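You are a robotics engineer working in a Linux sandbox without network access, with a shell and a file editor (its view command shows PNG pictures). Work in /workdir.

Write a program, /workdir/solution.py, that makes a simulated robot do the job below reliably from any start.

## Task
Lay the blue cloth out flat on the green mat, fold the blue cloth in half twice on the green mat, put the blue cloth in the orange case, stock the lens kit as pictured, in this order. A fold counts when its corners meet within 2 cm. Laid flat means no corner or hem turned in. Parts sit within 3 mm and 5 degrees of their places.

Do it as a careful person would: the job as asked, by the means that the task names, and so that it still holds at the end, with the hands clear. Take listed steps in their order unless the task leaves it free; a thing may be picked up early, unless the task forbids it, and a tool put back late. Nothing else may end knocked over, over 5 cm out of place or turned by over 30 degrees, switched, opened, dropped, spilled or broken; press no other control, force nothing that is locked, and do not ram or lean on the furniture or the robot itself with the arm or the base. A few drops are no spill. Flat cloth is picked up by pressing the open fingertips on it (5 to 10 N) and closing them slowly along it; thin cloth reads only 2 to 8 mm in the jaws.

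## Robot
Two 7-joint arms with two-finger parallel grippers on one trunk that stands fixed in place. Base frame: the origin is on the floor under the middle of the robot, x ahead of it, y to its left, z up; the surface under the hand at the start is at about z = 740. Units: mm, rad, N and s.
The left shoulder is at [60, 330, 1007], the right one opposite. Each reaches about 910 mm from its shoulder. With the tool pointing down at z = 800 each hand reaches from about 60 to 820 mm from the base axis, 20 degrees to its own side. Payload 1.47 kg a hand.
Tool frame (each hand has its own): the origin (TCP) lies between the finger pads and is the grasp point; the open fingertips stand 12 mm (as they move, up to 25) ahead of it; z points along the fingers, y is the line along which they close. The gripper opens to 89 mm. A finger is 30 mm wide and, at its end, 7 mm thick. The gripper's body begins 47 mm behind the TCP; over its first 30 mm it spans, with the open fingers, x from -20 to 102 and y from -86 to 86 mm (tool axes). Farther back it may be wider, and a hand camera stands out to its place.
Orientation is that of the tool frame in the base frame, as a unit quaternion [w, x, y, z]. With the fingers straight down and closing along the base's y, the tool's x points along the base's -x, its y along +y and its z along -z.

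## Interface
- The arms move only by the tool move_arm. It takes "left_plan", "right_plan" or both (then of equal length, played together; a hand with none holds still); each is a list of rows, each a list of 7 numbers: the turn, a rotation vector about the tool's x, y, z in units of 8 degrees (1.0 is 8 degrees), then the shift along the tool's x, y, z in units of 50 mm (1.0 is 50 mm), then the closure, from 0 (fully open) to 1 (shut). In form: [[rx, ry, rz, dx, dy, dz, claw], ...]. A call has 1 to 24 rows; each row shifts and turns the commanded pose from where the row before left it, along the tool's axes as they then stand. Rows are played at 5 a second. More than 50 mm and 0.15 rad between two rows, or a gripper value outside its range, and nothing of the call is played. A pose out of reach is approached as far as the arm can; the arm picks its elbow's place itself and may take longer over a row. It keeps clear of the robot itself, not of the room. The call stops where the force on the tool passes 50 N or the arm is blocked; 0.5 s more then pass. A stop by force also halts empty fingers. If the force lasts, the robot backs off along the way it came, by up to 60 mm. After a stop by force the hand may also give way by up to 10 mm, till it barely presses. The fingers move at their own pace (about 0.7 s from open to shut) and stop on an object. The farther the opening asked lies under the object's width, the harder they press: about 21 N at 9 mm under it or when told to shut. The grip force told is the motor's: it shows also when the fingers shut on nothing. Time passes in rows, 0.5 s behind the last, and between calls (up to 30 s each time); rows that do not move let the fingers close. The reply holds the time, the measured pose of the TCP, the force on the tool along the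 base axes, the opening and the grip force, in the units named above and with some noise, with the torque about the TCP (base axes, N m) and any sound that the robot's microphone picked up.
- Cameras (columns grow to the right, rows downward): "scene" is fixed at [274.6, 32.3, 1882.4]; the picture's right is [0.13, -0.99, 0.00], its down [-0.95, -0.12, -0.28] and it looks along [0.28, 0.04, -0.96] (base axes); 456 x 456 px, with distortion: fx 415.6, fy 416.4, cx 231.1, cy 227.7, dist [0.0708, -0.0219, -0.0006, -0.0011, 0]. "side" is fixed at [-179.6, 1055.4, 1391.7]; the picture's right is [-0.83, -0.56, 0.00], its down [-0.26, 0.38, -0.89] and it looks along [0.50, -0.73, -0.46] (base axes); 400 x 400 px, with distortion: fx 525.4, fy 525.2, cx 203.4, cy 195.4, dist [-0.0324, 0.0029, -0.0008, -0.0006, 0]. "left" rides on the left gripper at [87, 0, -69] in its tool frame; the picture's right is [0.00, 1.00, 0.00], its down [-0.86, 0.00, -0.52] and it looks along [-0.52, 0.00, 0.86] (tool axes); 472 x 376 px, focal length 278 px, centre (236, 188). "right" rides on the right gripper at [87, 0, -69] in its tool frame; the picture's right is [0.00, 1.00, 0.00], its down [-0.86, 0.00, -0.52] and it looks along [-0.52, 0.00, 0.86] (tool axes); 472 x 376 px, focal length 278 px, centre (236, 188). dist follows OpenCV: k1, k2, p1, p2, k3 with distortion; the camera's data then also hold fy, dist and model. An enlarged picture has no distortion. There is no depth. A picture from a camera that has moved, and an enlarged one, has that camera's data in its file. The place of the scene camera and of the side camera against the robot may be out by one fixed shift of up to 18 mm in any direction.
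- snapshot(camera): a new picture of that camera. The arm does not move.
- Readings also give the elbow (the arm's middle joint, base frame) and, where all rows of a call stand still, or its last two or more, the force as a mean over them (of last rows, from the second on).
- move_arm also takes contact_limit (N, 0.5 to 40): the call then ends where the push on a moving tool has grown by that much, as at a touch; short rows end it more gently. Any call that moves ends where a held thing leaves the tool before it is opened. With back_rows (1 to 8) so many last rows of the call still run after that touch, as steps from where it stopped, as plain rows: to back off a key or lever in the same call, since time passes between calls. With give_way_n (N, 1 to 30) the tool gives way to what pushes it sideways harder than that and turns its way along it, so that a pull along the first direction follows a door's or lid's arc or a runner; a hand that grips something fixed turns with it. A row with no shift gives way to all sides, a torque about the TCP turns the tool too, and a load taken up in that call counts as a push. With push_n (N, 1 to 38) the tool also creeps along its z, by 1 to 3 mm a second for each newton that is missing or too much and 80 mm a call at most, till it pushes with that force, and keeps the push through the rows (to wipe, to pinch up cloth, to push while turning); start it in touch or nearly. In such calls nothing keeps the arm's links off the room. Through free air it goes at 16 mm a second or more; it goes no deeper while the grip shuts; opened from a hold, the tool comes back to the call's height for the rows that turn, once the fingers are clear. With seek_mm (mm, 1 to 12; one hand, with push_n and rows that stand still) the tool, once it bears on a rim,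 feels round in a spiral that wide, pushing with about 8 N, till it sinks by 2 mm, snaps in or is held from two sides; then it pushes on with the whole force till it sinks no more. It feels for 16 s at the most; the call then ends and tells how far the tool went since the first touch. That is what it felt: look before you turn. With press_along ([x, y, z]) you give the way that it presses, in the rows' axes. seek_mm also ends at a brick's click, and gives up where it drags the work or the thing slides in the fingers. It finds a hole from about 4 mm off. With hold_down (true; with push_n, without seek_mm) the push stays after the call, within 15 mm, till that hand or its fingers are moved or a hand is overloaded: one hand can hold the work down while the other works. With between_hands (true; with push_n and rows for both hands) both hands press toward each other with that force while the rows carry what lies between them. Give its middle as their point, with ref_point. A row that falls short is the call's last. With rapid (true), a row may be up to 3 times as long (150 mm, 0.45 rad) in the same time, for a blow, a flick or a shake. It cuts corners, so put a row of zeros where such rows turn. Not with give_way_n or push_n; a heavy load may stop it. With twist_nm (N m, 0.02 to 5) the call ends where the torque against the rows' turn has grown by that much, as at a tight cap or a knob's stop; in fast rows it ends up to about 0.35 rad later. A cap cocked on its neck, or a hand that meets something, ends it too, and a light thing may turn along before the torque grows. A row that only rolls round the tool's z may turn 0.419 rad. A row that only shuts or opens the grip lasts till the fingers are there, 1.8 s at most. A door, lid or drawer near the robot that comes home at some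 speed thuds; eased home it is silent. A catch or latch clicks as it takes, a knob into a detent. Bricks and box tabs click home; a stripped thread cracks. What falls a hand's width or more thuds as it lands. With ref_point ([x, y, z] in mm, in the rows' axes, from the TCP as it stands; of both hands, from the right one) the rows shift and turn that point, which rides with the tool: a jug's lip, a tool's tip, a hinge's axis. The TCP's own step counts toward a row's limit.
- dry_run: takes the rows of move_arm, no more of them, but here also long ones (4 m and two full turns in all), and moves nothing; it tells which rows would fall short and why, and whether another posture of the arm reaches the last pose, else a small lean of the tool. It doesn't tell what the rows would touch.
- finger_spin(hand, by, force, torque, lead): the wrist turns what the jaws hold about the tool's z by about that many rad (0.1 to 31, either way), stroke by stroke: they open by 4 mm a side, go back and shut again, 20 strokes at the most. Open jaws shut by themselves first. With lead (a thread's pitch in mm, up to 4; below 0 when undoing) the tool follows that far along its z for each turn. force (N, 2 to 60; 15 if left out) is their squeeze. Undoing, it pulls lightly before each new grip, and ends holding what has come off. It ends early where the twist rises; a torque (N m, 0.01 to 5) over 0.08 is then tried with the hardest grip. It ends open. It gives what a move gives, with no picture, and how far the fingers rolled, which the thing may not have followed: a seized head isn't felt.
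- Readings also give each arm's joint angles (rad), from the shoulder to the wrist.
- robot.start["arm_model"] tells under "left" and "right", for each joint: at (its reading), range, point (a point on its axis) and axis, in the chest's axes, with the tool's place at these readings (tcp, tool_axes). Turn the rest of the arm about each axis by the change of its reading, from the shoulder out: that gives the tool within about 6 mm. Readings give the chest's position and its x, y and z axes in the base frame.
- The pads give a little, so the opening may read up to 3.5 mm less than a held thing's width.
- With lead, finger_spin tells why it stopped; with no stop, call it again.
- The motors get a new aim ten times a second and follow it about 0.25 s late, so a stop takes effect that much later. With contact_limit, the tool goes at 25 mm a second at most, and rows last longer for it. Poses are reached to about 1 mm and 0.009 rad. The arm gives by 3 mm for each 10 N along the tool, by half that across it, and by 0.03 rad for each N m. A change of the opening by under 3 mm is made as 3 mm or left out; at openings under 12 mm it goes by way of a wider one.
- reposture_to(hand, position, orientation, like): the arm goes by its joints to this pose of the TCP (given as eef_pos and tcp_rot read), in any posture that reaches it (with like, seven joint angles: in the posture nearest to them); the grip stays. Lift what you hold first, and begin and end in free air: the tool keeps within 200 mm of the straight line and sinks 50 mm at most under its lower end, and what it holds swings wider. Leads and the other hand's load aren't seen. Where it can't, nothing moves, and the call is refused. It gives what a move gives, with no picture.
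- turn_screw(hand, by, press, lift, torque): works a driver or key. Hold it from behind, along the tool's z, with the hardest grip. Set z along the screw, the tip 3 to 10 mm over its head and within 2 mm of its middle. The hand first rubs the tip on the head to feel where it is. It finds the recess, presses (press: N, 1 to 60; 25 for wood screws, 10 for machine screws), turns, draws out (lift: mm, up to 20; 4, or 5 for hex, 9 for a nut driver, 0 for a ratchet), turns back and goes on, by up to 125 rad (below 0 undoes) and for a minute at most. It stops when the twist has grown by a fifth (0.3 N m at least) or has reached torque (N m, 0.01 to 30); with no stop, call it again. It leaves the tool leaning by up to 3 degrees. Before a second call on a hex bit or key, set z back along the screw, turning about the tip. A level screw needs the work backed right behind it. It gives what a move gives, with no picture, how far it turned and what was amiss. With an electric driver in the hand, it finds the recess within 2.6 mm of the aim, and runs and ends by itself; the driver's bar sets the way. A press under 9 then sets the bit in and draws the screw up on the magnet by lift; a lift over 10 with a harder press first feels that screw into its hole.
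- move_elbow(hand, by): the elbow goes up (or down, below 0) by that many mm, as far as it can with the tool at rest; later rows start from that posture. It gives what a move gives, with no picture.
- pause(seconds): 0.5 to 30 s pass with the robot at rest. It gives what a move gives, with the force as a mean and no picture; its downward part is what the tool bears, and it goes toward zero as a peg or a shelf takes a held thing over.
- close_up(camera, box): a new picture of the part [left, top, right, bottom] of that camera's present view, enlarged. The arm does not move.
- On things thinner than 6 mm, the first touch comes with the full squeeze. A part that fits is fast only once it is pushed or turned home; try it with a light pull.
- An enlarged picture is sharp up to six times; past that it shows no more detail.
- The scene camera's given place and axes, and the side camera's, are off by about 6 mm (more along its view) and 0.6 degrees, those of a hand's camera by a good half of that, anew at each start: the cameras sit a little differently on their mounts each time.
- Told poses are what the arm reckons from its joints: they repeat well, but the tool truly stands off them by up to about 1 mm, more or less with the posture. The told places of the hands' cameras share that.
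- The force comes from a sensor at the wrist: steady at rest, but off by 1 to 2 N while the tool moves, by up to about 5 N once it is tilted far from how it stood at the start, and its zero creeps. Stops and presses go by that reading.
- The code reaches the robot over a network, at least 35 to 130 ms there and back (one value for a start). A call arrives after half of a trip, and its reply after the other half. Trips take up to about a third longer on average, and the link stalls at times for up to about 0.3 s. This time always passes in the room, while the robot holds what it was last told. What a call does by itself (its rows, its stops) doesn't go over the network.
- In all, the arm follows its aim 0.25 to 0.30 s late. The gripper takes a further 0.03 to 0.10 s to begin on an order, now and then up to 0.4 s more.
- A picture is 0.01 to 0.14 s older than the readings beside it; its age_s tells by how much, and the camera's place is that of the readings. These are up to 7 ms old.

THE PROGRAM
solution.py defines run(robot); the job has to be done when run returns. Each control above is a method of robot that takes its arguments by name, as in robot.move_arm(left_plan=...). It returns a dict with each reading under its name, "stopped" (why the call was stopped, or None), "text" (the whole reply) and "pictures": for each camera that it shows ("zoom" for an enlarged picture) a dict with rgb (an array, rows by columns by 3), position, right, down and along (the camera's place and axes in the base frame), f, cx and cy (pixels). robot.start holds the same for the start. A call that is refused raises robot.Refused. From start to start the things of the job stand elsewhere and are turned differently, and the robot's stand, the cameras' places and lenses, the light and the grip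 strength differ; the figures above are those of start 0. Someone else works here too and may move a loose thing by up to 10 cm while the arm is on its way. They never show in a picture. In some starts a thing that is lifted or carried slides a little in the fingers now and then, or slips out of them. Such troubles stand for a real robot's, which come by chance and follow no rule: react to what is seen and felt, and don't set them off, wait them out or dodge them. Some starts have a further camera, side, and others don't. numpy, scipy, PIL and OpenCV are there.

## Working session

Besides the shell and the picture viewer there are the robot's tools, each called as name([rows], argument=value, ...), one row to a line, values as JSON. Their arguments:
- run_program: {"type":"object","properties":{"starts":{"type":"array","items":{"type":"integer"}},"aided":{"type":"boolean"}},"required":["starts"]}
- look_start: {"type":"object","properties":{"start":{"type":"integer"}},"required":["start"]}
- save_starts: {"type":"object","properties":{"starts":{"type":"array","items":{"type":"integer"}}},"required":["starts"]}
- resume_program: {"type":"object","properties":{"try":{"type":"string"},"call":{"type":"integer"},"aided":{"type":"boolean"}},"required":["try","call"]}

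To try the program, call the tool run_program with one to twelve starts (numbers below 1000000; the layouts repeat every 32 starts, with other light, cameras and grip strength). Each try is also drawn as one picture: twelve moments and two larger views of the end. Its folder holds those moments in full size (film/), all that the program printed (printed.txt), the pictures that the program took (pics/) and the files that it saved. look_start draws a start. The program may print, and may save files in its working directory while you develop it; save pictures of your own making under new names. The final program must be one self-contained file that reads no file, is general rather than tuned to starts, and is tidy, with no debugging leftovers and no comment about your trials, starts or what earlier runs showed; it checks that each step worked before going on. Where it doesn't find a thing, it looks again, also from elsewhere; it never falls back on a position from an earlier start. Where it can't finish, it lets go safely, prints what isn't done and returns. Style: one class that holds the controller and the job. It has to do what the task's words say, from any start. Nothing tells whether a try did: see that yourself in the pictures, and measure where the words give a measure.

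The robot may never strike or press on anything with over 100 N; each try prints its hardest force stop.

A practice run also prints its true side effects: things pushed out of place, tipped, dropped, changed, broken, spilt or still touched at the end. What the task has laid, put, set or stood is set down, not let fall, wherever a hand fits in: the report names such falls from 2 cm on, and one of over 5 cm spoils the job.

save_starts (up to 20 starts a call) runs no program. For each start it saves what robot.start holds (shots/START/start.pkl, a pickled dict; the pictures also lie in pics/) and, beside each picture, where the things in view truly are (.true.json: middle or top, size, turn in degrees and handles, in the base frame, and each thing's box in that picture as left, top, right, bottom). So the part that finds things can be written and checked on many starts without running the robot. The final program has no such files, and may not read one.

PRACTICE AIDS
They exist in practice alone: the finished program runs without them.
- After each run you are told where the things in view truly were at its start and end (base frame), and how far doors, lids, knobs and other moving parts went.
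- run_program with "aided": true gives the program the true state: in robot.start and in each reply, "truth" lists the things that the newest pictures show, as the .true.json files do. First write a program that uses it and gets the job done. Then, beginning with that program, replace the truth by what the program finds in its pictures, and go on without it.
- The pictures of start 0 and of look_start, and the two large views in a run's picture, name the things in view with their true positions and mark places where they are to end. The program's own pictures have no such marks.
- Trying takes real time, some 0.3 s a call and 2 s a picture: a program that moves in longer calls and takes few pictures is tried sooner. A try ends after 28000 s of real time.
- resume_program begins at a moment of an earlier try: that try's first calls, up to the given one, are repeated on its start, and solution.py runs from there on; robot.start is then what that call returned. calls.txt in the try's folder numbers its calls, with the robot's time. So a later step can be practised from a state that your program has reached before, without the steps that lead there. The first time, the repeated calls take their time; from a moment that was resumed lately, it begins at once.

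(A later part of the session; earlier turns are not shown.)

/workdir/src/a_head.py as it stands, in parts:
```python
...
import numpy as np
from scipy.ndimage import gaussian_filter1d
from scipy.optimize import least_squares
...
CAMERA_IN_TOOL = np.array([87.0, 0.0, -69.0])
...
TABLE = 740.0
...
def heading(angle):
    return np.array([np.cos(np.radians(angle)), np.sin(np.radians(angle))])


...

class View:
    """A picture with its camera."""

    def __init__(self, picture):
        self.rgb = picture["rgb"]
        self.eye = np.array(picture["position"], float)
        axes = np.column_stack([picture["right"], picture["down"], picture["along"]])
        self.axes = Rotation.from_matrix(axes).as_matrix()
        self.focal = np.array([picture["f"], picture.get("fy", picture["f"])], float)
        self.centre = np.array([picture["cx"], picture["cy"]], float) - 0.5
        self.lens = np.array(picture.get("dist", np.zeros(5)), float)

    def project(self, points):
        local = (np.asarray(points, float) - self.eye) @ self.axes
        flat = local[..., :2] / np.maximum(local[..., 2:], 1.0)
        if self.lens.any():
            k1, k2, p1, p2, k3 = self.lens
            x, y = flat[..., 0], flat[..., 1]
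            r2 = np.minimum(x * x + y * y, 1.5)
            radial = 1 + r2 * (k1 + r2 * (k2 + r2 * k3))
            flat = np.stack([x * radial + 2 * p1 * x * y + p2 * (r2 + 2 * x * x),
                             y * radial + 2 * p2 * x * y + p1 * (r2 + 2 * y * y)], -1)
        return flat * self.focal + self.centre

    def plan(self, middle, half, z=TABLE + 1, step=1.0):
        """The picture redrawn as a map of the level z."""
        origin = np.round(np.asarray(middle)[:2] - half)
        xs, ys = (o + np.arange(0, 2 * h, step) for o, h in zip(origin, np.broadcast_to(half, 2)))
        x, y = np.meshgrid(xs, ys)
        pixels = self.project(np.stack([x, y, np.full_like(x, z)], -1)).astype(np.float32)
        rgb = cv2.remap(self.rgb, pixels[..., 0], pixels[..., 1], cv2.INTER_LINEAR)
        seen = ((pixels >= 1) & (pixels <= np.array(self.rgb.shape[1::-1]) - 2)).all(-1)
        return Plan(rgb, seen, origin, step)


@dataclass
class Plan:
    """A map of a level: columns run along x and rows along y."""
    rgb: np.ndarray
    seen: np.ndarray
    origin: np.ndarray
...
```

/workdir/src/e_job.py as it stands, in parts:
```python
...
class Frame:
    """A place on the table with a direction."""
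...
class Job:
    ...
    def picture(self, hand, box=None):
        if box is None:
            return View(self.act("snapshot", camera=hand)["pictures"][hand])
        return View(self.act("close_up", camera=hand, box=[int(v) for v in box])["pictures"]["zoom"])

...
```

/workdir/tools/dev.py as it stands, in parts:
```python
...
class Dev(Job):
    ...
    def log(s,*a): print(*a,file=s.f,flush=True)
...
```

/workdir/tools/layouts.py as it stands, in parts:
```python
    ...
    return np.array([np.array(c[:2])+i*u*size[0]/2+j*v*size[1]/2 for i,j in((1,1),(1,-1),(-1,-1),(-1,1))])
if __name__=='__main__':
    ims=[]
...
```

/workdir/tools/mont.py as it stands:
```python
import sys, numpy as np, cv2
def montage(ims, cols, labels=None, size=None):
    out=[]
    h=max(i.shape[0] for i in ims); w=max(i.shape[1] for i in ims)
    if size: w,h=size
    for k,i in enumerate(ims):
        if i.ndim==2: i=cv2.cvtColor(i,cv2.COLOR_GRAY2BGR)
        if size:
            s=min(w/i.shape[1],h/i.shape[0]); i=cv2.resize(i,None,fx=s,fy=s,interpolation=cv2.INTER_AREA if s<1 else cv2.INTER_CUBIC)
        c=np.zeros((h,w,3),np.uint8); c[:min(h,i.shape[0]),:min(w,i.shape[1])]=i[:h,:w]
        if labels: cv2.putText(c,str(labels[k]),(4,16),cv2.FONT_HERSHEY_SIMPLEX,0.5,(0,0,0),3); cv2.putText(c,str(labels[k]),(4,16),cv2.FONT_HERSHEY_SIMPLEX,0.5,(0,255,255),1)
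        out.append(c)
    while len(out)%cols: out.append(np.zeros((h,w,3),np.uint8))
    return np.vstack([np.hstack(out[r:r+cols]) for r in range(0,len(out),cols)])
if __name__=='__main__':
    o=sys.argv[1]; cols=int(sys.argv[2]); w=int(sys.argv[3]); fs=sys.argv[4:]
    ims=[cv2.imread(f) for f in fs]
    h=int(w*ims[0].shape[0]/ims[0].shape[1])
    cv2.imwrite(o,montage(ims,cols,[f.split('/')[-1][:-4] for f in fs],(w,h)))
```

run_program(starts=[33,35,37,39,40,42,49,52,53,60,63,48], aided=true)

```text
start 33: the program ran to its end; ended at 36 s after 33 calls; force stops 0; side effects: none; picture: runs/052_start33/film.png
truly, at the start (base frame, mm): blue cloth middle [667.0, 159.0, 758.0], its own corners [[616.0, 245.0, 743.0], [616.0, 148.0, 741.0], [625.0, 71.0, 741.0], [737.0, 159.0, 741.0]], 23% lying open; green mat top [725.0, 55.0, 740.0], turned 90.0 degrees; orange case top [689.0, -176.0, 744.0], turned 11.0 degrees; lens kit case middle [652.0, -183.0, 754.0], turned -169.0 degrees; lens fluid bottle middle [456.0, -77.0, 778.0], turned 133.0 degrees; swab tube middle [435.0, -222.0, 781.0], turned -139.0 degrees; tissue pot middle [466.0, -377.0, 763.0], turned -12.0 degrees; pen torch middle [570.0, -372.0, 772.0], turned -39.0 degrees; pocket microscope middle [450.0, -284.0, 764.0], turned 52.0 degrees
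truly, at the end (base frame, mm): blue cloth middle [667.0, 159.0, 758.0], its own corners [[616.0, 245.0, 743.0], [616.0, 148.0, 741.0], [625.0, 71.0, 741.0], [737.0, 159.0, 741.0]], 23% lying open; green mat top [725.0, 55.0, 740.0], turned 90.0 degrees; orange case top [689.0, -176.0, 744.0], turned 11.0 degrees; lens kit case middle [652.0, -183.0, 754.0], turned -169.0 degrees; lens fluid bottle middle [456.0, -77.0, 778.0], turned 133.0 degrees; swab tube middle [435.0, -222.0, 781.0], turned -139.0 degrees; tissue pot middle [466.0, -377.0, 763.0], turned -12.0 degrees; pen torch middle [570.0, -372.0, 772.0], turned -39.0 degrees; pocket microscope middle [450.0, -284.0, 764.0], turned 52.0 degrees; leaflet middle [929.0, -151.0, 873.0], turned -91.0 degrees
[]

start 35: the program ran to its end; ended at 32 s after 33 calls; force stops 0; side effects: none; picture: runs/052_start35/film.png
truly, at the start (base frame, mm): blue cloth middle [603.0, 183.0, 760.0], its own corners [[572.0, 281.0, 741.0], [543.0, 202.0, 748.0], [561.0, 60.0, 741.0], [706.0, 171.0, 741.0]], 28% lying open; green mat top [675.0, 5.0, 740.0], turned 90.0 degrees; orange case top [629.0, -233.0, 744.0], turned -76.0 degrees; lens kit case middle [620.0, -196.0, 754.0], turned 104.0 degrees; lens fluid bottle middle [422.0, -195.0, 778.0], turned -108.0 degrees; swab tube middle [456.0, -56.0, 781.0], turned 177.0 degrees; tissue pot middle [485.0, -434.0, 763.0], turned 15.0 degrees; pen torch middle [434.0, -254.0, 772.0], turned -166.0 degrees; pocket microscope middle [389.0, -382.0, 764.0], turned 64.0 degrees; leaflet middle [871.0, -247.0, 873.0], turned -88.0 degrees
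truly, at the end (base frame, mm): blue cloth middle [603.0, 183.0, 760.0], its own corners [[572.0, 281.0, 741.0], [543.0, 202.0, 748.0], [561.0, 60.0, 741.0], [706.0, 171.0, 741.0]], 28% lying open; green mat top [675.0, 5.0, 740.0], turned 90.0 degrees; orange case top [629.0, -233.0, 744.0], turned -76.0 degrees; lens kit case middle [620.0, -196.0, 754.0], turned 104.0 degrees; lens fluid bottle middle [422.0, -195.0, 778.0], turned -108.0 degrees; swab tube middle [456.0, -56.0, 781.0], turned 177.0 degrees; tissue pot middle [485.0, -434.0, 763.0], turned 15.0 degrees; pen torch middle [434.0, -254.0, 772.0], turned -166.0 degrees; pocket microscope middle [389.0, -382.0, 764.0], turned 64.0 degrees; leaflet middle [871.0, -247.0, 873.0], turned -88.0 degrees
[]

start 37: the program ran to its end; ended at 33 s after 33 calls; force stops 0; side effects: none; picture: runs/052_start37/film.png
truly, at the start (base frame, mm): blue cloth middle [560.0, 102.0, 763.0], its own corners [[509.0, 191.0, 744.0], [515.0, 95.0, 740.0], [576.0, -18.0, 741.0], [629.0, 146.0, 740.0]], 26% lying open; green mat top [625.0, 5.0, 740.0], turned 90.0 degrees; orange case top [594.0, -306.0, 744.0], turned 81.0 degrees; lens kit case middle [588.0, -344.0, 754.0], turned -99.0 degrees; lens fluid bottle middle [379.0, -378.0, 778.0], turned -163.0 degrees; swab tube middle [401.0, -202.0, 781.0], turned -69.0 degrees; tissue pot middle [550.0, -80.0, 763.0], turned 4.0 degrees; pen torch middle [362.0, -118.0, 772.0], turned -86.0 degrees; pocket microscope middle [414.0, -442.0, 764.0], turned 95.0 degrees
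truly, at the end (base frame, mm): blue cloth middle [560.0, 102.0, 763.0], its own corners [[509.0, 191.0, 744.0], [515.0, 95.0, 740.0], [576.0, -18.0, 741.0], [629.0, 146.0, 740.0]], 26% lying open; green mat top [625.0, 5.0, 740.0], turned 90.0 degrees; orange case top [594.0, -306.0, 744.0], turned 81.0 degrees; lens kit case middle [588.0, -344.0, 754.0], turned -99.0 degrees; lens fluid bottle middle [379.0, -378.0, 778.0], turned -163.0 degrees; swab tube middle [401.0, -202.0, 781.0], turned -69.0 degrees; tissue pot middle [550.0, -80.0, 763.0], turned 4.0 degrees; pen torch middle [362.0, -118.0, 772.0], turned -86.0 degrees; pocket microscope middle [414.0, -442.0, 764.0], turned 95.0 degrees; leaflet middle [842.0, -180.0, 873.0], turned -91.0 degrees; burnt lens middle [685.0, 640.0, 755.0], turned 90.0 degrees
[]

start 39: the program ran to its end; ended at 32 s after 33 calls; force stops 0; side effects: none; picture: runs/052_start39/film.png
truly, at the start (base frame, mm): blue cloth middle [741.0, 313.0, 760.0], its own corners [[676.0, 399.0, 741.0], [698.0, 289.0, 741.0], [721.0, 180.0, 741.0], [765.0, 347.0, 741.0]], 24% lying open; green mat top [775.0, 105.0, 740.0], turned 90.0 degrees; orange case top [735.0, -340.0, 744.0], turned -94.0 degrees; lens kit case middle [738.0, -301.0, 754.0], turned 86.0 degrees; lens fluid bottle middle [572.0, -157.0, 778.0], turned -170.0 degrees; swab tube middle [508.0, -32.0, 781.0], turned -102.0 degrees; tissue pot middle [720.0, -107.0, 763.0], turned 33.0 degrees; pen torch middle [496.0, -235.0, 772.0], turned -123.0 degrees; pocket microscope middle [548.0, -332.0, 764.0], turned 32.0 degrees
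truly, at the end (base frame, mm): blue cloth middle [741.0, 313.0, 760.0], its own corners [[676.0, 399.0, 741.0], [698.0, 289.0, 741.0], [721.0, 180.0, 741.0], [765.0, 347.0, 741.0]], 24% lying open; green mat top [775.0, 105.0, 740.0], turned 90.0 degrees; orange case top [735.0, -340.0, 744.0], turned -94.0 degrees; lens kit case middle [738.0, -301.0, 754.0], turned 86.0 degrees; lens fluid bottle middle [572.0, -157.0, 778.0], turned -170.0 degrees; swab tube middle [508.0, -32.0, 781.0], turned -102.0 degrees; tissue pot middle [720.0, -107.0, 763.0], turned 33.0 degrees; pen torch middle [496.0, -235.0, 772.0], turned -123.0 degrees; pocket microscope middle [548.0, -332.0, 764.0], turned 32.0 degrees; leaflet middle [978.0, -142.0, 873.0], turned -86.0 degrees
[]

start 40: the program ran to its end; ended at 45 s after 33 calls; force stops 0; side effects: none; picture: runs/052_start40/film.png
truly, at the start (base frame, mm): blue cloth middle [614.0, 302.0, 763.0], its own corners [[580.0, 386.0, 746.0], [586.0, 288.0, 741.0], [628.0, 192.0, 741.0], [672.0, 336.0, 742.0]], 20% lying open; green mat top [675.0, 105.0, 740.0], turned 90.0 degrees; orange case top [621.0, -122.0, 744.0], turned 14.0 degrees; lens kit case middle [584.0, -131.0, 754.0], turned -166.0 degrees; lens fluid bottle middle [507.0, 131.0, 778.0], turned 107.0 degrees; swab tube middle [502.0, -338.0, 781.0], turned 110.0 degrees; tissue pot middle [665.0, 73.0, 763.0], turned 145.0 degrees; pen torch middle [391.0, -272.0, 772.0], turned 51.0 degrees; pocket microscope middle [564.0, 107.0, 764.0], turned 151.0 degrees
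truly, at the end (base frame, mm): blue cloth middle [614.0, 302.0, 763.0], its own corners [[580.0, 386.0, 746.0], [586.0, 288.0, 741.0], [628.0, 192.0, 741.0], [672.0, 336.0, 742.0]], 20% lying open; green mat top [675.0, 105.0, 740.0], turned 90.0 degrees; orange case top [621.0, -122.0, 744.0], turned 14.0 degrees; lens kit case middle [584.0, -131.0, 754.0], turned -166.0 degrees; lens fluid bottle middle [507.0, 131.0, 778.0], turned 107.0 degrees; swab tube middle [502.0, -338.0, 781.0], turned 110.0 degrees; tissue pot middle [665.0, 73.0, 763.0], turned 145.0 degrees; pen torch middle [391.0, -272.0, 772.0], turned 51.0 degrees; pocket microscope middle [564.0, 107.0, 764.0], turned 151.0 degrees; leaflet middle [884.0, -92.0, 873.0], turned -89.0 degrees
[]

start 42: the program ran to its end; ended at 33 s after 33 calls; force stops 0; side effects: none; picture: runs/052_start42/film.png
truly, at the start (base frame, mm): blue cloth middle [644.0, 365.0, 760.0], its own corners [[626.0, 452.0, 743.0], [592.0, 360.0, 742.0], [576.0, 297.0, 741.0], [697.0, 344.0, 741.0]], 21% lying open; green mat top [675.0, 155.0, 740.0], turned 90.0 degrees; orange case top [606.0, -228.0, 744.0], turned -110.0 degrees; lens kit case middle [619.0, -192.0, 754.0], turned 70.0 degrees; lens fluid bottle middle [477.0, 28.0, 778.0], turned -90.0 degrees; swab tube middle [584.0, 173.0, 781.0], turned -170.0 degrees; tissue pot middle [447.0, 107.0, 763.0], turned -30.0 degrees; pen torch middle [422.0, -111.0, 772.0], turned 33.0 degrees; pocket microscope middle [427.0, -30.0, 764.0], turned -100.0 degrees
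truly, at the end (base frame, mm): blue cloth middle [644.0, 365.0, 760.0], its own corners [[626.0, 452.0, 743.0], [592.0, 360.0, 742.0], [576.0, 297.0, 741.0], [697.0, 344.0, 741.0]], 21% lying open; green mat top [675.0, 155.0, 740.0], turned 90.0 degrees; orange case top [606.0, -228.0, 744.0], turned -110.0 degrees; lens kit case middle [619.0, -192.0, 754.0], turned 70.0 degrees; lens fluid bottle middle [477.0, 28.0, 778.0], turned -90.0 degrees; swab tube middle [584.0, 173.0, 781.0], turned -170.0 degrees; tissue pot middle [447.0, 107.0, 763.0], turned -30.0 degrees; pen torch middle [422.0, -111.0, 772.0], turned 33.0 degrees; pocket microscope middle [427.0, -30.0, 764.0], turned -100.0 degrees; leaflet middle [882.0, -33.0, 873.0], turned -89.0 degrees
[]

start 49: the program ran to its end; ended at 30 s after 33 calls; force stops 0; side effects: none; picture: runs/052_start49/film.png
truly, at the start (base frame, mm): blue cloth middle [697.0, 307.0, 760.0], its own corners [[662.0, 397.0, 744.0], [650.0, 317.0, 741.0], [675.0, 204.0, 741.0], [769.0, 321.0, 741.0]], 23% lying open; green mat top [675.0, 105.0, 740.0], turned 90.0 degrees; orange case top [656.0, -212.0, 744.0], turned -78.0 degrees; lens kit case middle [647.0, -175.0, 754.0], turned 102.0 degrees; lens fluid bottle middle [479.0, -114.0, 778.0], turned -83.0 degrees; swab tube middle [482.0, -46.0, 781.0], turned -85.0 degrees; tissue pot middle [376.0, 76.0, 763.0], turned -4.0 degrees; pen torch middle [469.0, -182.0, 772.0], turned -113.0 degrees; pocket microscope middle [411.0, -105.0, 764.0], turned -176.0 degrees
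truly, at the end (base frame, mm): blue cloth middle [697.0, 307.0, 760.0], its own corners [[662.0, 397.0, 744.0], [650.0, 317.0, 741.0], [675.0, 204.0, 741.0], [769.0, 321.0, 741.0]], 23% lying open; green mat top [675.0, 105.0, 740.0], turned 90.0 degrees; orange case top [656.0, -212.0, 744.0], turned -78.0 degrees; lens kit case middle [647.0, -175.0, 754.0], turned 102.0 degrees; lens fluid bottle middle [479.0, -114.0, 778.0], turned -83.0 degrees; swab tube middle [482.0, -46.0, 781.0], turned -85.0 degrees; tissue pot middle [376.0, 76.0, 763.0], turned -4.0 degrees; pen torch middle [469.0, -182.0, 772.0], turned -113.0 degrees; pocket microscope middle [411.0, -105.0, 764.0], turned -176.0 degrees; leaflet middle [889.0, -100.0, 873.0], turned -90.0 degrees
[]

start 52: the program ran to its end; ended at 36 s after 33 calls; force stops 0; side effects: none; picture: runs/052_start52/film.png
truly, at the start (base frame, mm): blue cloth middle [657.0, 284.0, 761.0], its own corners [[631.0, 374.0, 743.0], [607.0, 278.0, 741.0], [615.0, 164.0, 741.0], [748.0, 311.0, 740.0]], 24% lying open; green mat top [675.0, 155.0, 740.0], turned 90.0 degrees; orange case top [610.0, -70.0, 744.0], turned 78.0 degrees; lens kit case middle [601.0, -108.0, 754.0], turned -102.0 degrees; lens fluid bottle middle [411.0, -100.0, 778.0], turned 58.0 degrees; swab tube middle [615.0, 140.0, 781.0], turned -153.0 degrees; tissue pot middle [431.0, -221.0, 763.0], turned 43.0 degrees; pen torch middle [426.0, -290.0, 772.0], turned -109.0 degrees; pocket microscope middle [413.0, -20.0, 764.0], turned -89.0 degrees
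truly, at the end (base frame, mm): blue cloth middle [657.0, 284.0, 761.0], its own corners [[631.0, 374.0, 743.0], [607.0, 278.0, 741.0], [615.0, 164.0, 741.0], [748.0, 311.0, 740.0]], 24% lying open; green mat top [675.0, 155.0, 740.0], turned 90.0 degrees; orange case top [610.0, -70.0, 744.0], turned 78.0 degrees; lens kit case middle [601.0, -108.0, 754.0], turned -102.0 degrees; lens fluid bottle middle [411.0, -100.0, 778.0], turned 58.0 degrees; swab tube middle [615.0, 140.0, 781.0], turned -153.0 degrees; tissue pot middle [431.0, -221.0, 763.0], turned 43.0 degrees; pen torch middle [426.0, -290.0, 772.0], turned -109.0 degrees; pocket microscope middle [413.0, -20.0, 764.0], turned -89.0 degrees; leaflet middle [871.0, -57.0, 873.0], turned -85.0 degrees
[]

start 53: the program ran to its end; ended at 32 s after 33 calls; force stops 0; side effects: none; picture: runs/052_start53/film.png
truly, at the start (base frame, mm): blue cloth middle [667.0, 235.0, 761.0], its own corners [[597.0, 304.0, 744.0], [622.0, 211.0, 744.0], [670.0, 123.0, 741.0], [729.0, 278.0, 741.0]], 25% lying open; green mat top [725.0, 105.0, 740.0], turned 90.0 degrees; orange case top [663.0, -57.0, 744.0], turned 101.0 degrees; lens kit case middle [670.0, -95.0, 754.0], turned -79.0 degrees; lens fluid bottle middle [565.0, -297.0, 778.0], turned 175.0 degrees; swab tube middle [502.0, -181.0, 781.0], turned -57.0 degrees; tissue pot middle [576.0, 136.0, 763.0], turned 4.0 degrees; pen torch middle [492.0, -107.0, 772.0], turned 11.0 degrees; pocket microscope middle [463.0, -255.0, 764.0], turned 32.0 degrees
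truly, at the end (base frame, mm): blue cloth middle [667.0, 235.0, 761.0], its own corners [[597.0, 304.0, 744.0], [622.0, 211.0, 744.0], [670.0, 123.0, 741.0], [729.0, 278.0, 741.0]], 25% lying open; green mat top [725.0, 105.0, 740.0], turned 90.0 degrees; orange case top [663.0, -57.0, 744.0], turned 101.0 degrees; lens kit case middle [670.0, -95.0, 754.0], turned -79.0 degrees; lens fluid bottle middle [565.0, -297.0, 778.0], turned 175.0 degrees; swab tube middle [502.0, -181.0, 781.0], turned -57.0 degrees; tissue pot middle [576.0, 136.0, 763.0], turned 4.0 degrees; pen torch middle [492.0, -107.0, 772.0], turned 11.0 degrees; pocket microscope middle [463.0, -255.0, 764.0], turned 32.0 degrees; leaflet middle [938.0, -86.0, 873.0], turned -87.0 degrees
[]

start 60: the program ran to its end; ended at 31 s after 33 calls; force stops 0; side effects: none; picture: runs/052_start60/film.png
truly, at the start (base frame, mm): blue cloth middle [668.0, 263.0, 759.0], its own corners [[644.0, 357.0, 744.0], [619.0, 271.0, 741.0], [624.0, 161.0, 741.0], [740.0, 272.0, 743.0]], 24% lying open; green mat top [725.0, 55.0, 740.0], turned 90.0 degrees; orange case top [713.0, -42.0, 744.0], turned 91.0 degrees; lens kit case middle [714.0, -80.0, 754.0], turned -89.0 degrees; lens fluid bottle middle [602.0, 108.0, 778.0], turned -160.0 degrees; swab tube middle [564.0, -150.0, 781.0], turned -90.0 degrees; tissue pot middle [446.0, -151.0, 763.0], turned -82.0 degrees; pen torch middle [518.0, -207.0, 772.0], turned 63.0 degrees; pocket microscope middle [475.0, -344.0, 764.0], turned 133.0 degrees; leaflet middle [938.0, -166.0, 873.0], turned -93.0 degrees
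truly, at the end (base frame, mm): blue cloth middle [668.0, 263.0, 759.0], its own corners [[644.0, 357.0, 744.0], [619.0, 271.0, 741.0], [624.0, 161.0, 741.0], [740.0, 272.0, 743.0]], 24% lying open; green mat top [725.0, 55.0, 740.0], turned 90.0 degrees; orange case top [713.0, -42.0, 744.0], turned 91.0 degrees; lens kit case middle [714.0, -80.0, 754.0], turned -89.0 degrees; lens fluid bottle middle [602.0, 108.0, 778.0], turned -160.0 degrees; swab tube middle [564.0, -150.0, 781.0], turned -90.0 degrees; tissue pot middle [446.0, -151.0, 763.0], turned -82.0 degrees; pen torch middle [518.0, -207.0, 772.0], turned 63.0 degrees; pocket microscope middle [475.0, -344.0, 764.0], turned 133.0 degrees; leaflet middle [938.0, -166.0, 873.0], turned -93.0 degrees
[]

start 63: the program ran to its end; ended at 34 s after 33 calls; force stops 0; side effects: none; picture: runs/052_start63/film.png
truly, at the start (base frame, mm): blue cloth middle [684.0, 369.0, 757.0], its own corners [[659.0, 464.0, 741.0], [616.0, 379.0, 741.0], [622.0, 276.0, 741.0], [772.0, 348.0, 741.0]], 30% lying open; green mat top [675.0, 155.0, 740.0], turned 90.0 degrees; orange case top [643.0, -14.0, 744.0], turned 85.0 degrees; lens kit case middle [639.0, -52.0, 754.0], turned -95.0 degrees; lens fluid bottle middle [468.0, -31.0, 778.0], turned -93.0 degrees; swab tube middle [431.0, -144.0, 781.0], turned 143.0 degrees; tissue pot middle [460.0, 159.0, 763.0], turned 14.0 degrees; pen torch middle [545.0, -286.0, 772.0], turned -119.0 degrees; pocket microscope middle [591.0, -293.0, 764.0], turned -14.0 degrees
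truly, at the end (base frame, mm): blue cloth middle [684.0, 369.0, 757.0], its own corners [[659.0, 464.0, 741.0], [616.0, 379.0, 741.0], [622.0, 276.0, 741.0], [772.0, 348.0, 741.0]], 30% lying open; green mat top [675.0, 155.0, 740.0], turned 90.0 degrees; orange case top [643.0, -14.0, 744.0], turned 85.0 degrees; lens kit case middle [639.0, -52.0, 754.0], turned -95.0 degrees; lens fluid bottle middle [468.0, -31.0, 778.0], turned -93.0 degrees; swab tube middle [431.0, -144.0, 781.0], turned 143.0 degrees; tissue pot middle [460.0, 159.0, 763.0], turned 14.0 degrees; pen torch middle [545.0, -286.0, 772.0], turned -119.0 degrees; pocket microscope middle [591.0, -293.0, 764.0], turned -14.0 degrees; leaflet middle [888.0, -65.0, 873.0], turned -87.0 degrees
[]

start 48: the program ran to its end; ended at 32 s after 33 calls; force stops 0; side effects: none; picture: runs/052_start48/film.png
truly, at the start (base frame, mm): blue cloth middle [537.0, 112.0, 763.0], its own corners [[501.0, 178.0, 744.0], [521.0, 83.0, 741.0], [555.0, 9.0, 741.0], [568.0, 148.0, 741.0]], 19% lying open; green mat top [625.0, -45.0, 740.0], turned 90.0 degrees; orange case top [602.0, -233.0, 744.0], turned 75.0 degrees; lens kit case middle [592.0, -270.0, 754.0], turned -105.0 degrees; lens fluid bottle middle [421.0, -45.0, 778.0], turned 14.0 degrees; swab tube middle [332.0, -345.0, 781.0], turned -49.0 degrees; tissue pot middle [420.0, -290.0, 763.0], turned -5.0 degrees; pen torch middle [402.0, -439.0, 772.0], turned 120.0 degrees; pocket microscope middle [475.0, -54.0, 764.0], turned 115.0 degrees
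truly, at the end (base frame, mm): blue cloth middle [537.0, 112.0, 763.0], its own corners [[501.0, 178.0, 744.0], [521.0, 83.0, 741.0], [555.0, 9.0, 741.0], [568.0, 148.0, 741.0]], 19% lying open; green mat top [625.0, -45.0, 740.0], turned 90.0 degrees; orange case top [602.0, -233.0, 744.0], turned 75.0 degrees; lens kit case middle [592.0, -270.0, 754.0], turned -105.0 degrees; lens fluid bottle middle [421.0, -45.0, 778.0], turned 14.0 degrees; swab tube middle [332.0, -345.0, 781.0], turned -49.0 degrees; tissue pot middle [420.0, -290.0, 763.0], turned -5.0 degrees; pen torch middle [402.0, -439.0, 772.0], turned 120.0 degrees; pocket microscope middle [475.0, -54.0, 764.0], turned 115.0 degrees; leaflet middle [839.0, -250.0, 873.0], turned -90.0 degrees; burnt lens middle [685.0, 590.0, 755.0], turned 90.0 degrees; lens coaster middle [685.0, 590.0, 743.0], turned -90.0 degrees
[]
```

```bash
cd /workdir; cat > tools/data.py <<'E'
import pickle,glob,re,sys,numpy as np,cv2
sys.path.insert(0,'/workdir/tools')
from mont import montage
np.set_printoptions(precision=1,suppress=True,linewidth=200)
def load(run='052'):
    return {int(re.findall(r'start(\d+)',f)[0]):pickle.load(open(f,'rb'))['pics'] for f in sorted(glob.glob(f'/workdir/runs/{run}_*/data.pkl'))}
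def bgr(p): return np.ascontiguousarray((p['rgb'] if isinstance(p,dict) else p)[:,:,::-1])
def out(ims,cols,labels=None,size=None): cv2.imwrite('/workdir/view/a.png',montage(ims,cols,labels,size))
def source(*parts):
    ns={}; exec(compile(''.join(open(f).read() for f in sorted(glob.glob('/workdir/src/[a-y]_*.py'))),'src','exec'),ns); return ns
PARTS=('lens fluid bottle','swab tube','tissue pot','pen torch','pocket microscope')
E
python3 - <<'E'
import sys; sys.path.insert(0,'tools')
from data import *
D=load(); d=D[52]
print({k:v['rgb'].shape[:2] for k,v in d.items()}); print([k for k in d['foam'] if k!='rgb'])
names=['left_high','right_high','leaflet','case','foam','foam_zoom','finger0']+[n+'_zoom' for n in PARTS]
out([bgr(d[n]) for n in names],4,names,(400,330))
E
```

```text
{'scene': (456, 456), 'left_high': (376, 472), 'right_high': (376, 472), 'right_high_zoom': (376, 472), 'finger0': (376, 472), 'finger1': (376, 472), 'case': (376, 472), 'foam': (376, 472), 'foam_zoom': (376, 472), 'lens fluid bottle': (376, 472), 'lens fluid bottle_zoom': (376, 472), 'swab tube': (376, 472), 'swab tube_zoom': (376, 472), 'tissue pot': (376, 472), 'tissue pot_zoom': (376, 472), 'pen torch': (376, 472), 'pen torch_zoom': (376, 472), 'pocket microscope': (376, 472), 'pocket microscope_zoom': (376, 472), 'leaflet': (376, 472)}
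['position', 'right', 'down', 'along', 'f', 'cx', 'cy', 'age_s', 'truth', 'tcp', 'axes', 'width']
```

View /workdir/view/a.png

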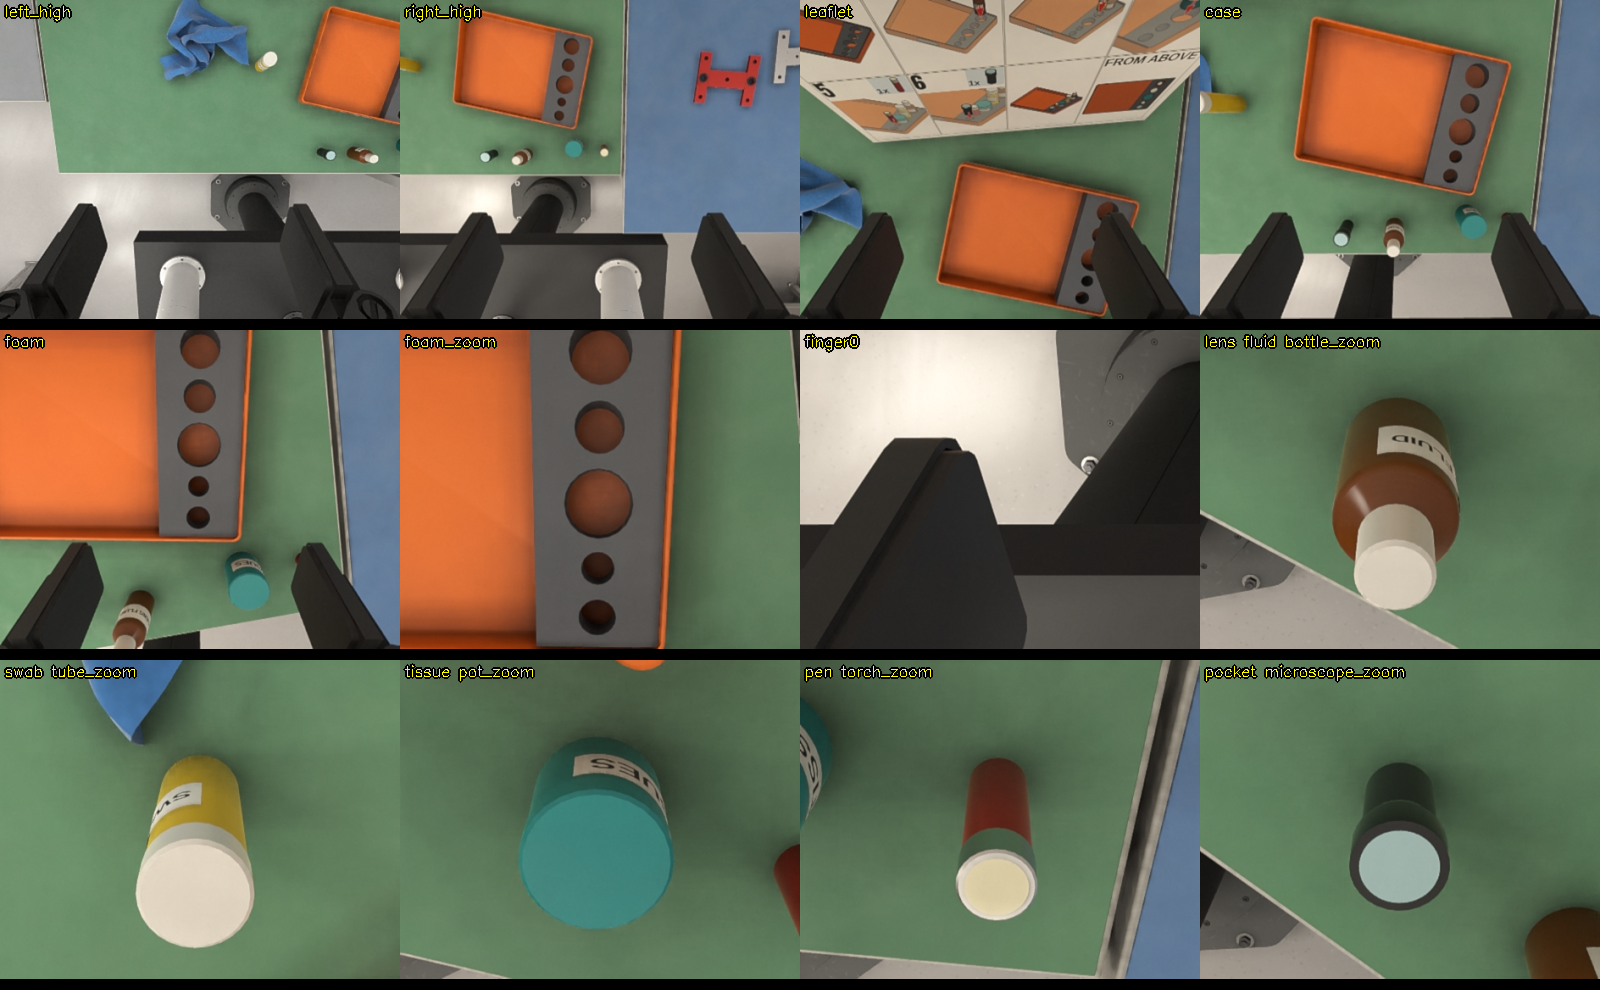

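```bash
cd /workdir; python3 - <<'E'
import sys; sys.path.insert(0,'tools')
from data import *
S=source(); View,Frame=S['View'],S['Frame']
D=load(); ims=[];L=[]
for s,d in D.items():
    p=d['case']; v=View(p); c=p['truth']['lens kit case']; C=Frame(np.array(c['centre'][:2]),c['yaw'])
    a,b=np.meshgrid(np.arange(-150,150),np.arange(-110,110))
    P=C.centre+a[...,None]*C.ahead+b[...,None]*C.left
    px=v.project(np.dstack([P,np.full(a.shape,766.)])).astype(np.float32)
    ims.append(cv2.remap(bgr(p),px[...,0],px[...,1],cv2.INTER_LINEAR)); L.append(s)
top=montage(ims,6,L,(260,190))
lf=[cv2.resize(bgr(D[s]['leaflet'])[:200],None,fx=1.65,fy=1.65,interpolation=cv2.INTER_CUBIC) for s in (48,63)]
lf=np.hstack(lf); W=top.shape[1]; lf=cv2.resize(lf,(W,lf.shape[0]))
cv2.imwrite('view/a.png',np.vstack([top,lf]))
E
```

```text
(no output)
```

View /workdir/view/a.png

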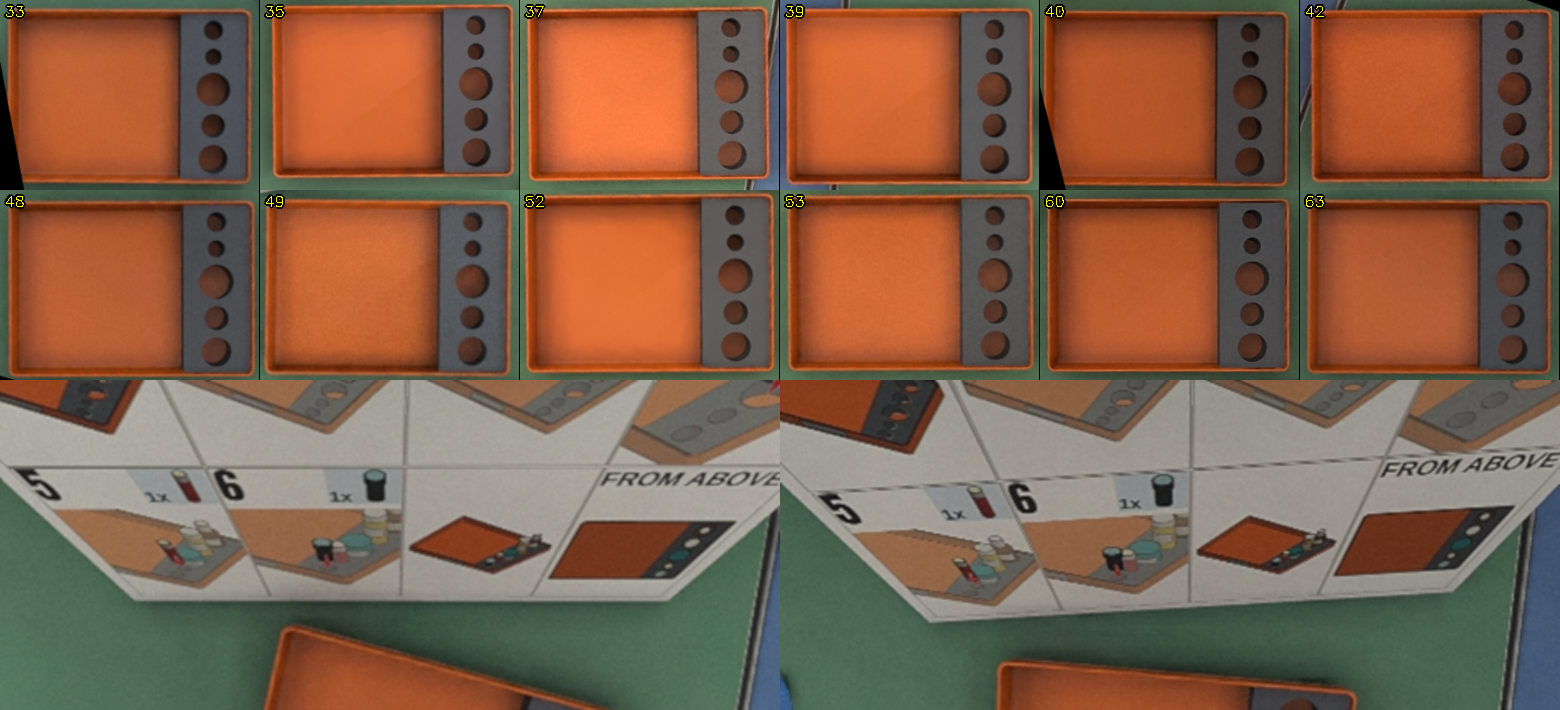

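```bash
cd /workdir; cat > tools/t_finger.py <<'E'
import sys; sys.path.insert(0,'tools')
from data import *
from scipy.optimize import least_squares
from scipy.ndimage import map_coordinates
from scipy.spatial.transform import Rotation as Ro
S=source(); View=S['View']; D=load()
# nominal camera in tool frame
p=D[52]['foam']; A=p['axes']; eye=A.T@(np.array(p['position'])-p['tcp']); Rc=A.T@View(p).axes
print(eye,Rc.round(4),p['f'],p['cx'],p['cy'],[ (s,round(d['foam']['f'],1),round(d['foam']['width'],2),(d['foam']['axes'].T@(np.array(d['foam']['position'])-d['foam']['tcp'])).round(1).tolist()) for s,d in D.items()][:5])
ims=[]
for s in (33,40,52,63):
    im=bgr(D[s]['leaflet' if s!=52 else 'tissue pot']); c=np.hstack([im[225:345,40:160],im[225:345,312:432]])
    c=(255*(c/255.)**.5).astype(np.uint8); ims.append(cv2.resize(c,None,fx=3,fy=3,interpolation=cv2.INTER_CUBIC))
out(ims,2)
E
python3 tools/t_finger.py
```

```text
[ 86.3  -0.3 -69.1] [[ 0.  -0.9 -0.5]
 [ 1.  -0.   0. ]
 [-0.  -0.5  0.9]] 278.5 236.0 188.0 [(33, 278.5, 88.8, [86.6, -0.1, -68.8]), (35, 278.5, 88.7, [86.4, 0.1, -68.9]), (37, 278.5, 88.9, [86.5, 0.0, -69.6]), (39, 278.5, 88.8, [87.1, 0.5, -69.3]), (40, 278.5, 88.7, [87.8, 0.0, -68.7])]
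```

View /workdir/view/a.png

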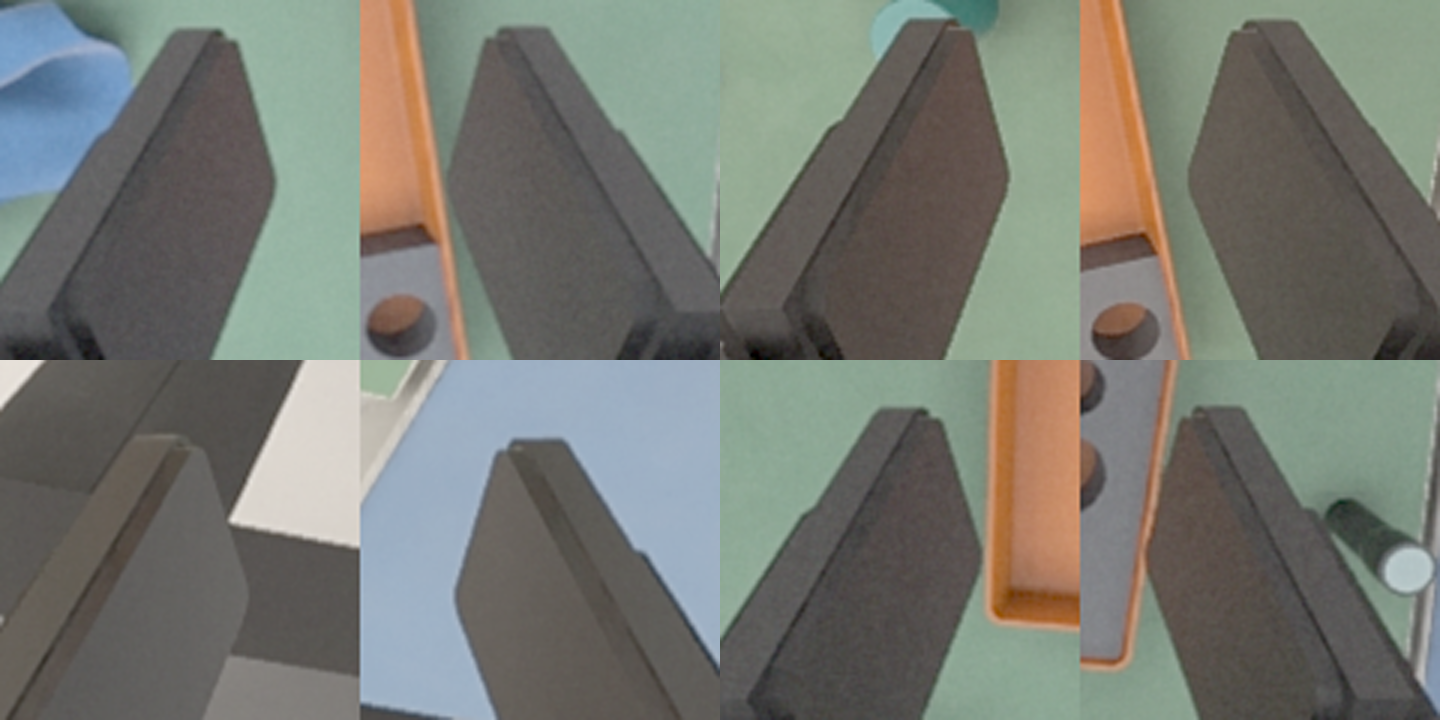

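```bash
cd /workdir; python3 - <<'E'
s=open('src/a_head.py').read()
a=s.index('class View:'); b=s.index('    def project(self')
s=s[:a]+'''class View:
    """A picture with its camera; `mount` is the camera's true shift and turn from its told place."""

    def __init__(self, picture, mount=np.zeros(6)):
        self.rgb = picture["rgb"]
        axes = Rotation.from_matrix(np.column_stack([picture["right"], picture["down"], picture["along"]]))
        self.eye = picture["position"] + axes.apply(mount[:3])
        self.axes = (axes * Rotation.from_rotvec(mount[3:], degrees=True)).as_matrix()
        self.focal = float(picture["f"])
        self.centre = np.array([picture["cx"], picture["cy"]], float) - 0.5

    def project(self, points):
        local = (np.asarray(points, float) - self.eye) @ self.axes
        return local[..., :2] / np.maximum(local[..., 2:], 1.0) * self.focal + self.centre

    def on_level(self, pixels, z):
        """Where the rays through these pixels meet the level z."""
        flat = (np.asarray(pixels, float) - self.centre) / self.focal
        rays = np.concatenate([flat, np.ones_like(flat[..., :1])], -1) @ self.axes.T
        return self.eye[:2] + rays[..., :2] * (z - self.eye[2]) / np.minimum(rays[..., 2:], -1e-3)

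    def shows(self, pixels):
        return ((pixels >= 1) & (pixels <= np.array(self.rgb.shape[1::-1]) - 2)).all(-1)

    def plan(self, middle, half, z=TABLE + 1, step=1.0):
        """The picture redrawn as a map of the level z."""
        origin = np.round(np.asarray(middle)[:2] - half)
        xs, ys = (o + np.arange(0, 2 * h, step) for o, h in zip(origin, np.broadcast_to(half, 2)))
        x, y = np.meshgrid(xs, ys)
        pixels = self.project(np.stack([x, y, np.full_like(x, z)], -1)).astype(np.float32)
        rgb = cv2.remap(self.rgb, pixels[..., 0], pixels[..., 1], cv2.INTER_LINEAR)
        return Plan(rgb, self.shows(pixels), origin, step)

    def fit(self, outline, guess, spread, reaches):
        """Adjust the parameters of an outline till its strokes lie on edges of the picture.

        Returns the parameters and the share of the strokes in view that found an edge.
        """
        image, found = cv2.GaussianBlur(self.rgb.astype(np.float32), (0, 0), 0.8), np.array(guess, float)
        for reach in reaches:
            ends = self.project(outline(found))
            middles, normals = ends.mean(1), (ends[:, 1] - ends[:, 0]) @ [[0, 1], [-1, 0]]
            normals /= np.linalg.norm(normals, axis=1, keepdims=True)
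            offsets = np.arange(-reach, reach + 0.1, 0.125)
            probes = middles[:, None] + offsets[:, None] * normals[:, None]
            change = np.linalg.norm(sample(image, probes + normals[:, None]) - sample(image, probes - normals[:, None]), axis=2)
            best = np.argmax(gaussian_filter1d(change, 3, axis=1) * (1 - 0.3 * (offsets / reach) ** 2), 1)
            edges, seen = middles + offsets[best, None] * normals, self.shows(middles)
            weights = seen * np.clip(change.max(1) / 12 - 0.3, 0, 1)

            def misses(parameters):
                return ((self.project(outline(parameters)).mean(1) - edges) * normals).sum(1)

            found = least_squares(lambda parameters: np.r_[weights * misses(parameters) / (reach / 5), (parameters - guess) / spread],
                                  found, loss="cauchy", x_scale=spread).x
        return found, ((np.abs(misses(found)) < reach / 2) & (weights > 0.2)).sum() / max(seen.sum(), 1)


def sample(image, pixels):
    """The picture's values at pixels of any shape."""
    layers = np.moveaxis(np.atleast_3d(image), -1, 0)
    return np.stack([map_coordinates(layer, [pixels[..., 1], pixels[..., 0]], order=1, mode="nearest") for layer in layers], -1)


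def strokes(points):
    return np.stack([points[:-1], points[1:]], 1)


def circle(centre, z, radius, count=48):
    rim = np.asarray(centre)[:2] + radius * heading(np.linspace(0, 360, count + 1)).T
    return np.column_stack([rim, np.full(count + 1, z)])


'''+s[s.index('@dataclass\nclass Plan'):]
s=s.replace('from scipy.ndimage import gaussian_filter1d','from scipy.ndimage import gaussian_filter1d, map_coordinates')
open('src/a_head.py','w').write(s)
E
cat > tools/t_finger.py <<'E'
import sys; sys.path.insert(0,'tools')
from data import *
S=source(); globals().update(S); D=load()
a=np.radians(31.2); CA=np.array([[0,-np.cos(a),-np.sin(a)],[1,0,0],[0,-np.sin(a),np.cos(a)]])
def edges(g):
    yA,yA2,zB,zC,xD,xD2,xA=g; y=44.35
    return [((xA,yA,8),(xA,yA2,-4)),((xA,47.2,zB),(xA,yA-1,zB)),((11,y,zC),(-11,y,zC)),((xD,y,6),(xD2,y,-18))]
def model(g): return np.concatenate([strokes(np.linspace(p,q,n)*[1,side,1]) for side in(1,-1) for (p,q),n in zip(edges(g),(12,8,16,16))])
def cal(p,g,guess=None):
    v=View(p); M=model(g); L=(M-CAMERA_IN_TOOL)@CA
    def outline(m): return v.eye+Rotation.from_rotvec(m[3:],degrees=True).apply((L-m[:3]).reshape(-1,3),inverse=True).reshape(L.shape)@v.axes.T
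    if guess is None:
        grid=np.stack(np.meshgrid(*[np.arange(-12,12.1,1.5)]*2,np.arange(-9,9.1,3)),-1).reshape(-1,3)
        ends=v.project(v.eye+(L[None]-grid[:,None,None])@v.axes.T); mid=ends.mean(2); n=(ends[:,:,1]-ends[:,:,0])@[[0,1],[-1,0]]; n/=np.linalg.norm(n,axis=-1,keepdims=True)
        im=np.log(p['rgb'].astype(np.float32).mean(2)+8)
        sc=np.minimum(np.abs(sample(im,mid+3*n)-sample(im,mid-3*n)),.7).mean((1,2))
        guess=np.r_[grid[sc.argmax()],0,0,0]
    m,q=v.fit(outline,guess,np.array([5,5,5,.3,.3,.3]),(6,4,2.5,2))
    return m,q,v,outline
if __name__=='__main__':
    g=np.array([52,52,12,11,-14,-14,15.]); ims=[]
    for s in (33,40,63,48):
        p=D[s]['leaflet']; m,q,v,o=cal(p,g); print(s,m,q)
        im=cv2.resize((255*(bgr(p)/255.)**.5).astype(np.uint8),None,fx=3,fy=3,interpolation=cv2.INTER_CUBIC)
        for e in v.project(o(m)).mean(1): cv2.circle(im,tuple(np.round(e*3+1).astype(int).tolist()),1,(0,0,255),-1)
        ims.append(np.hstack([im[675:1035,120:480],im[675:1035,936:1296]]))
    out(ims,2)
E
python3 tools/t_finger.py
```

```text
33 [-0.1  2.7  1.3  0.1 -0.   0.1] 0.9166666666666666
40 [-2.6  3.5  3.1 -0.3 -0.  -0.1] 0.9166666666666666
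63 [ 2.6 -0.7  0.2 -0.3 -0.1 -0. ] 0.9791666666666666
48 [-1.8  1.9  5.2 -0.6  0.   0. ] 0.84375
```

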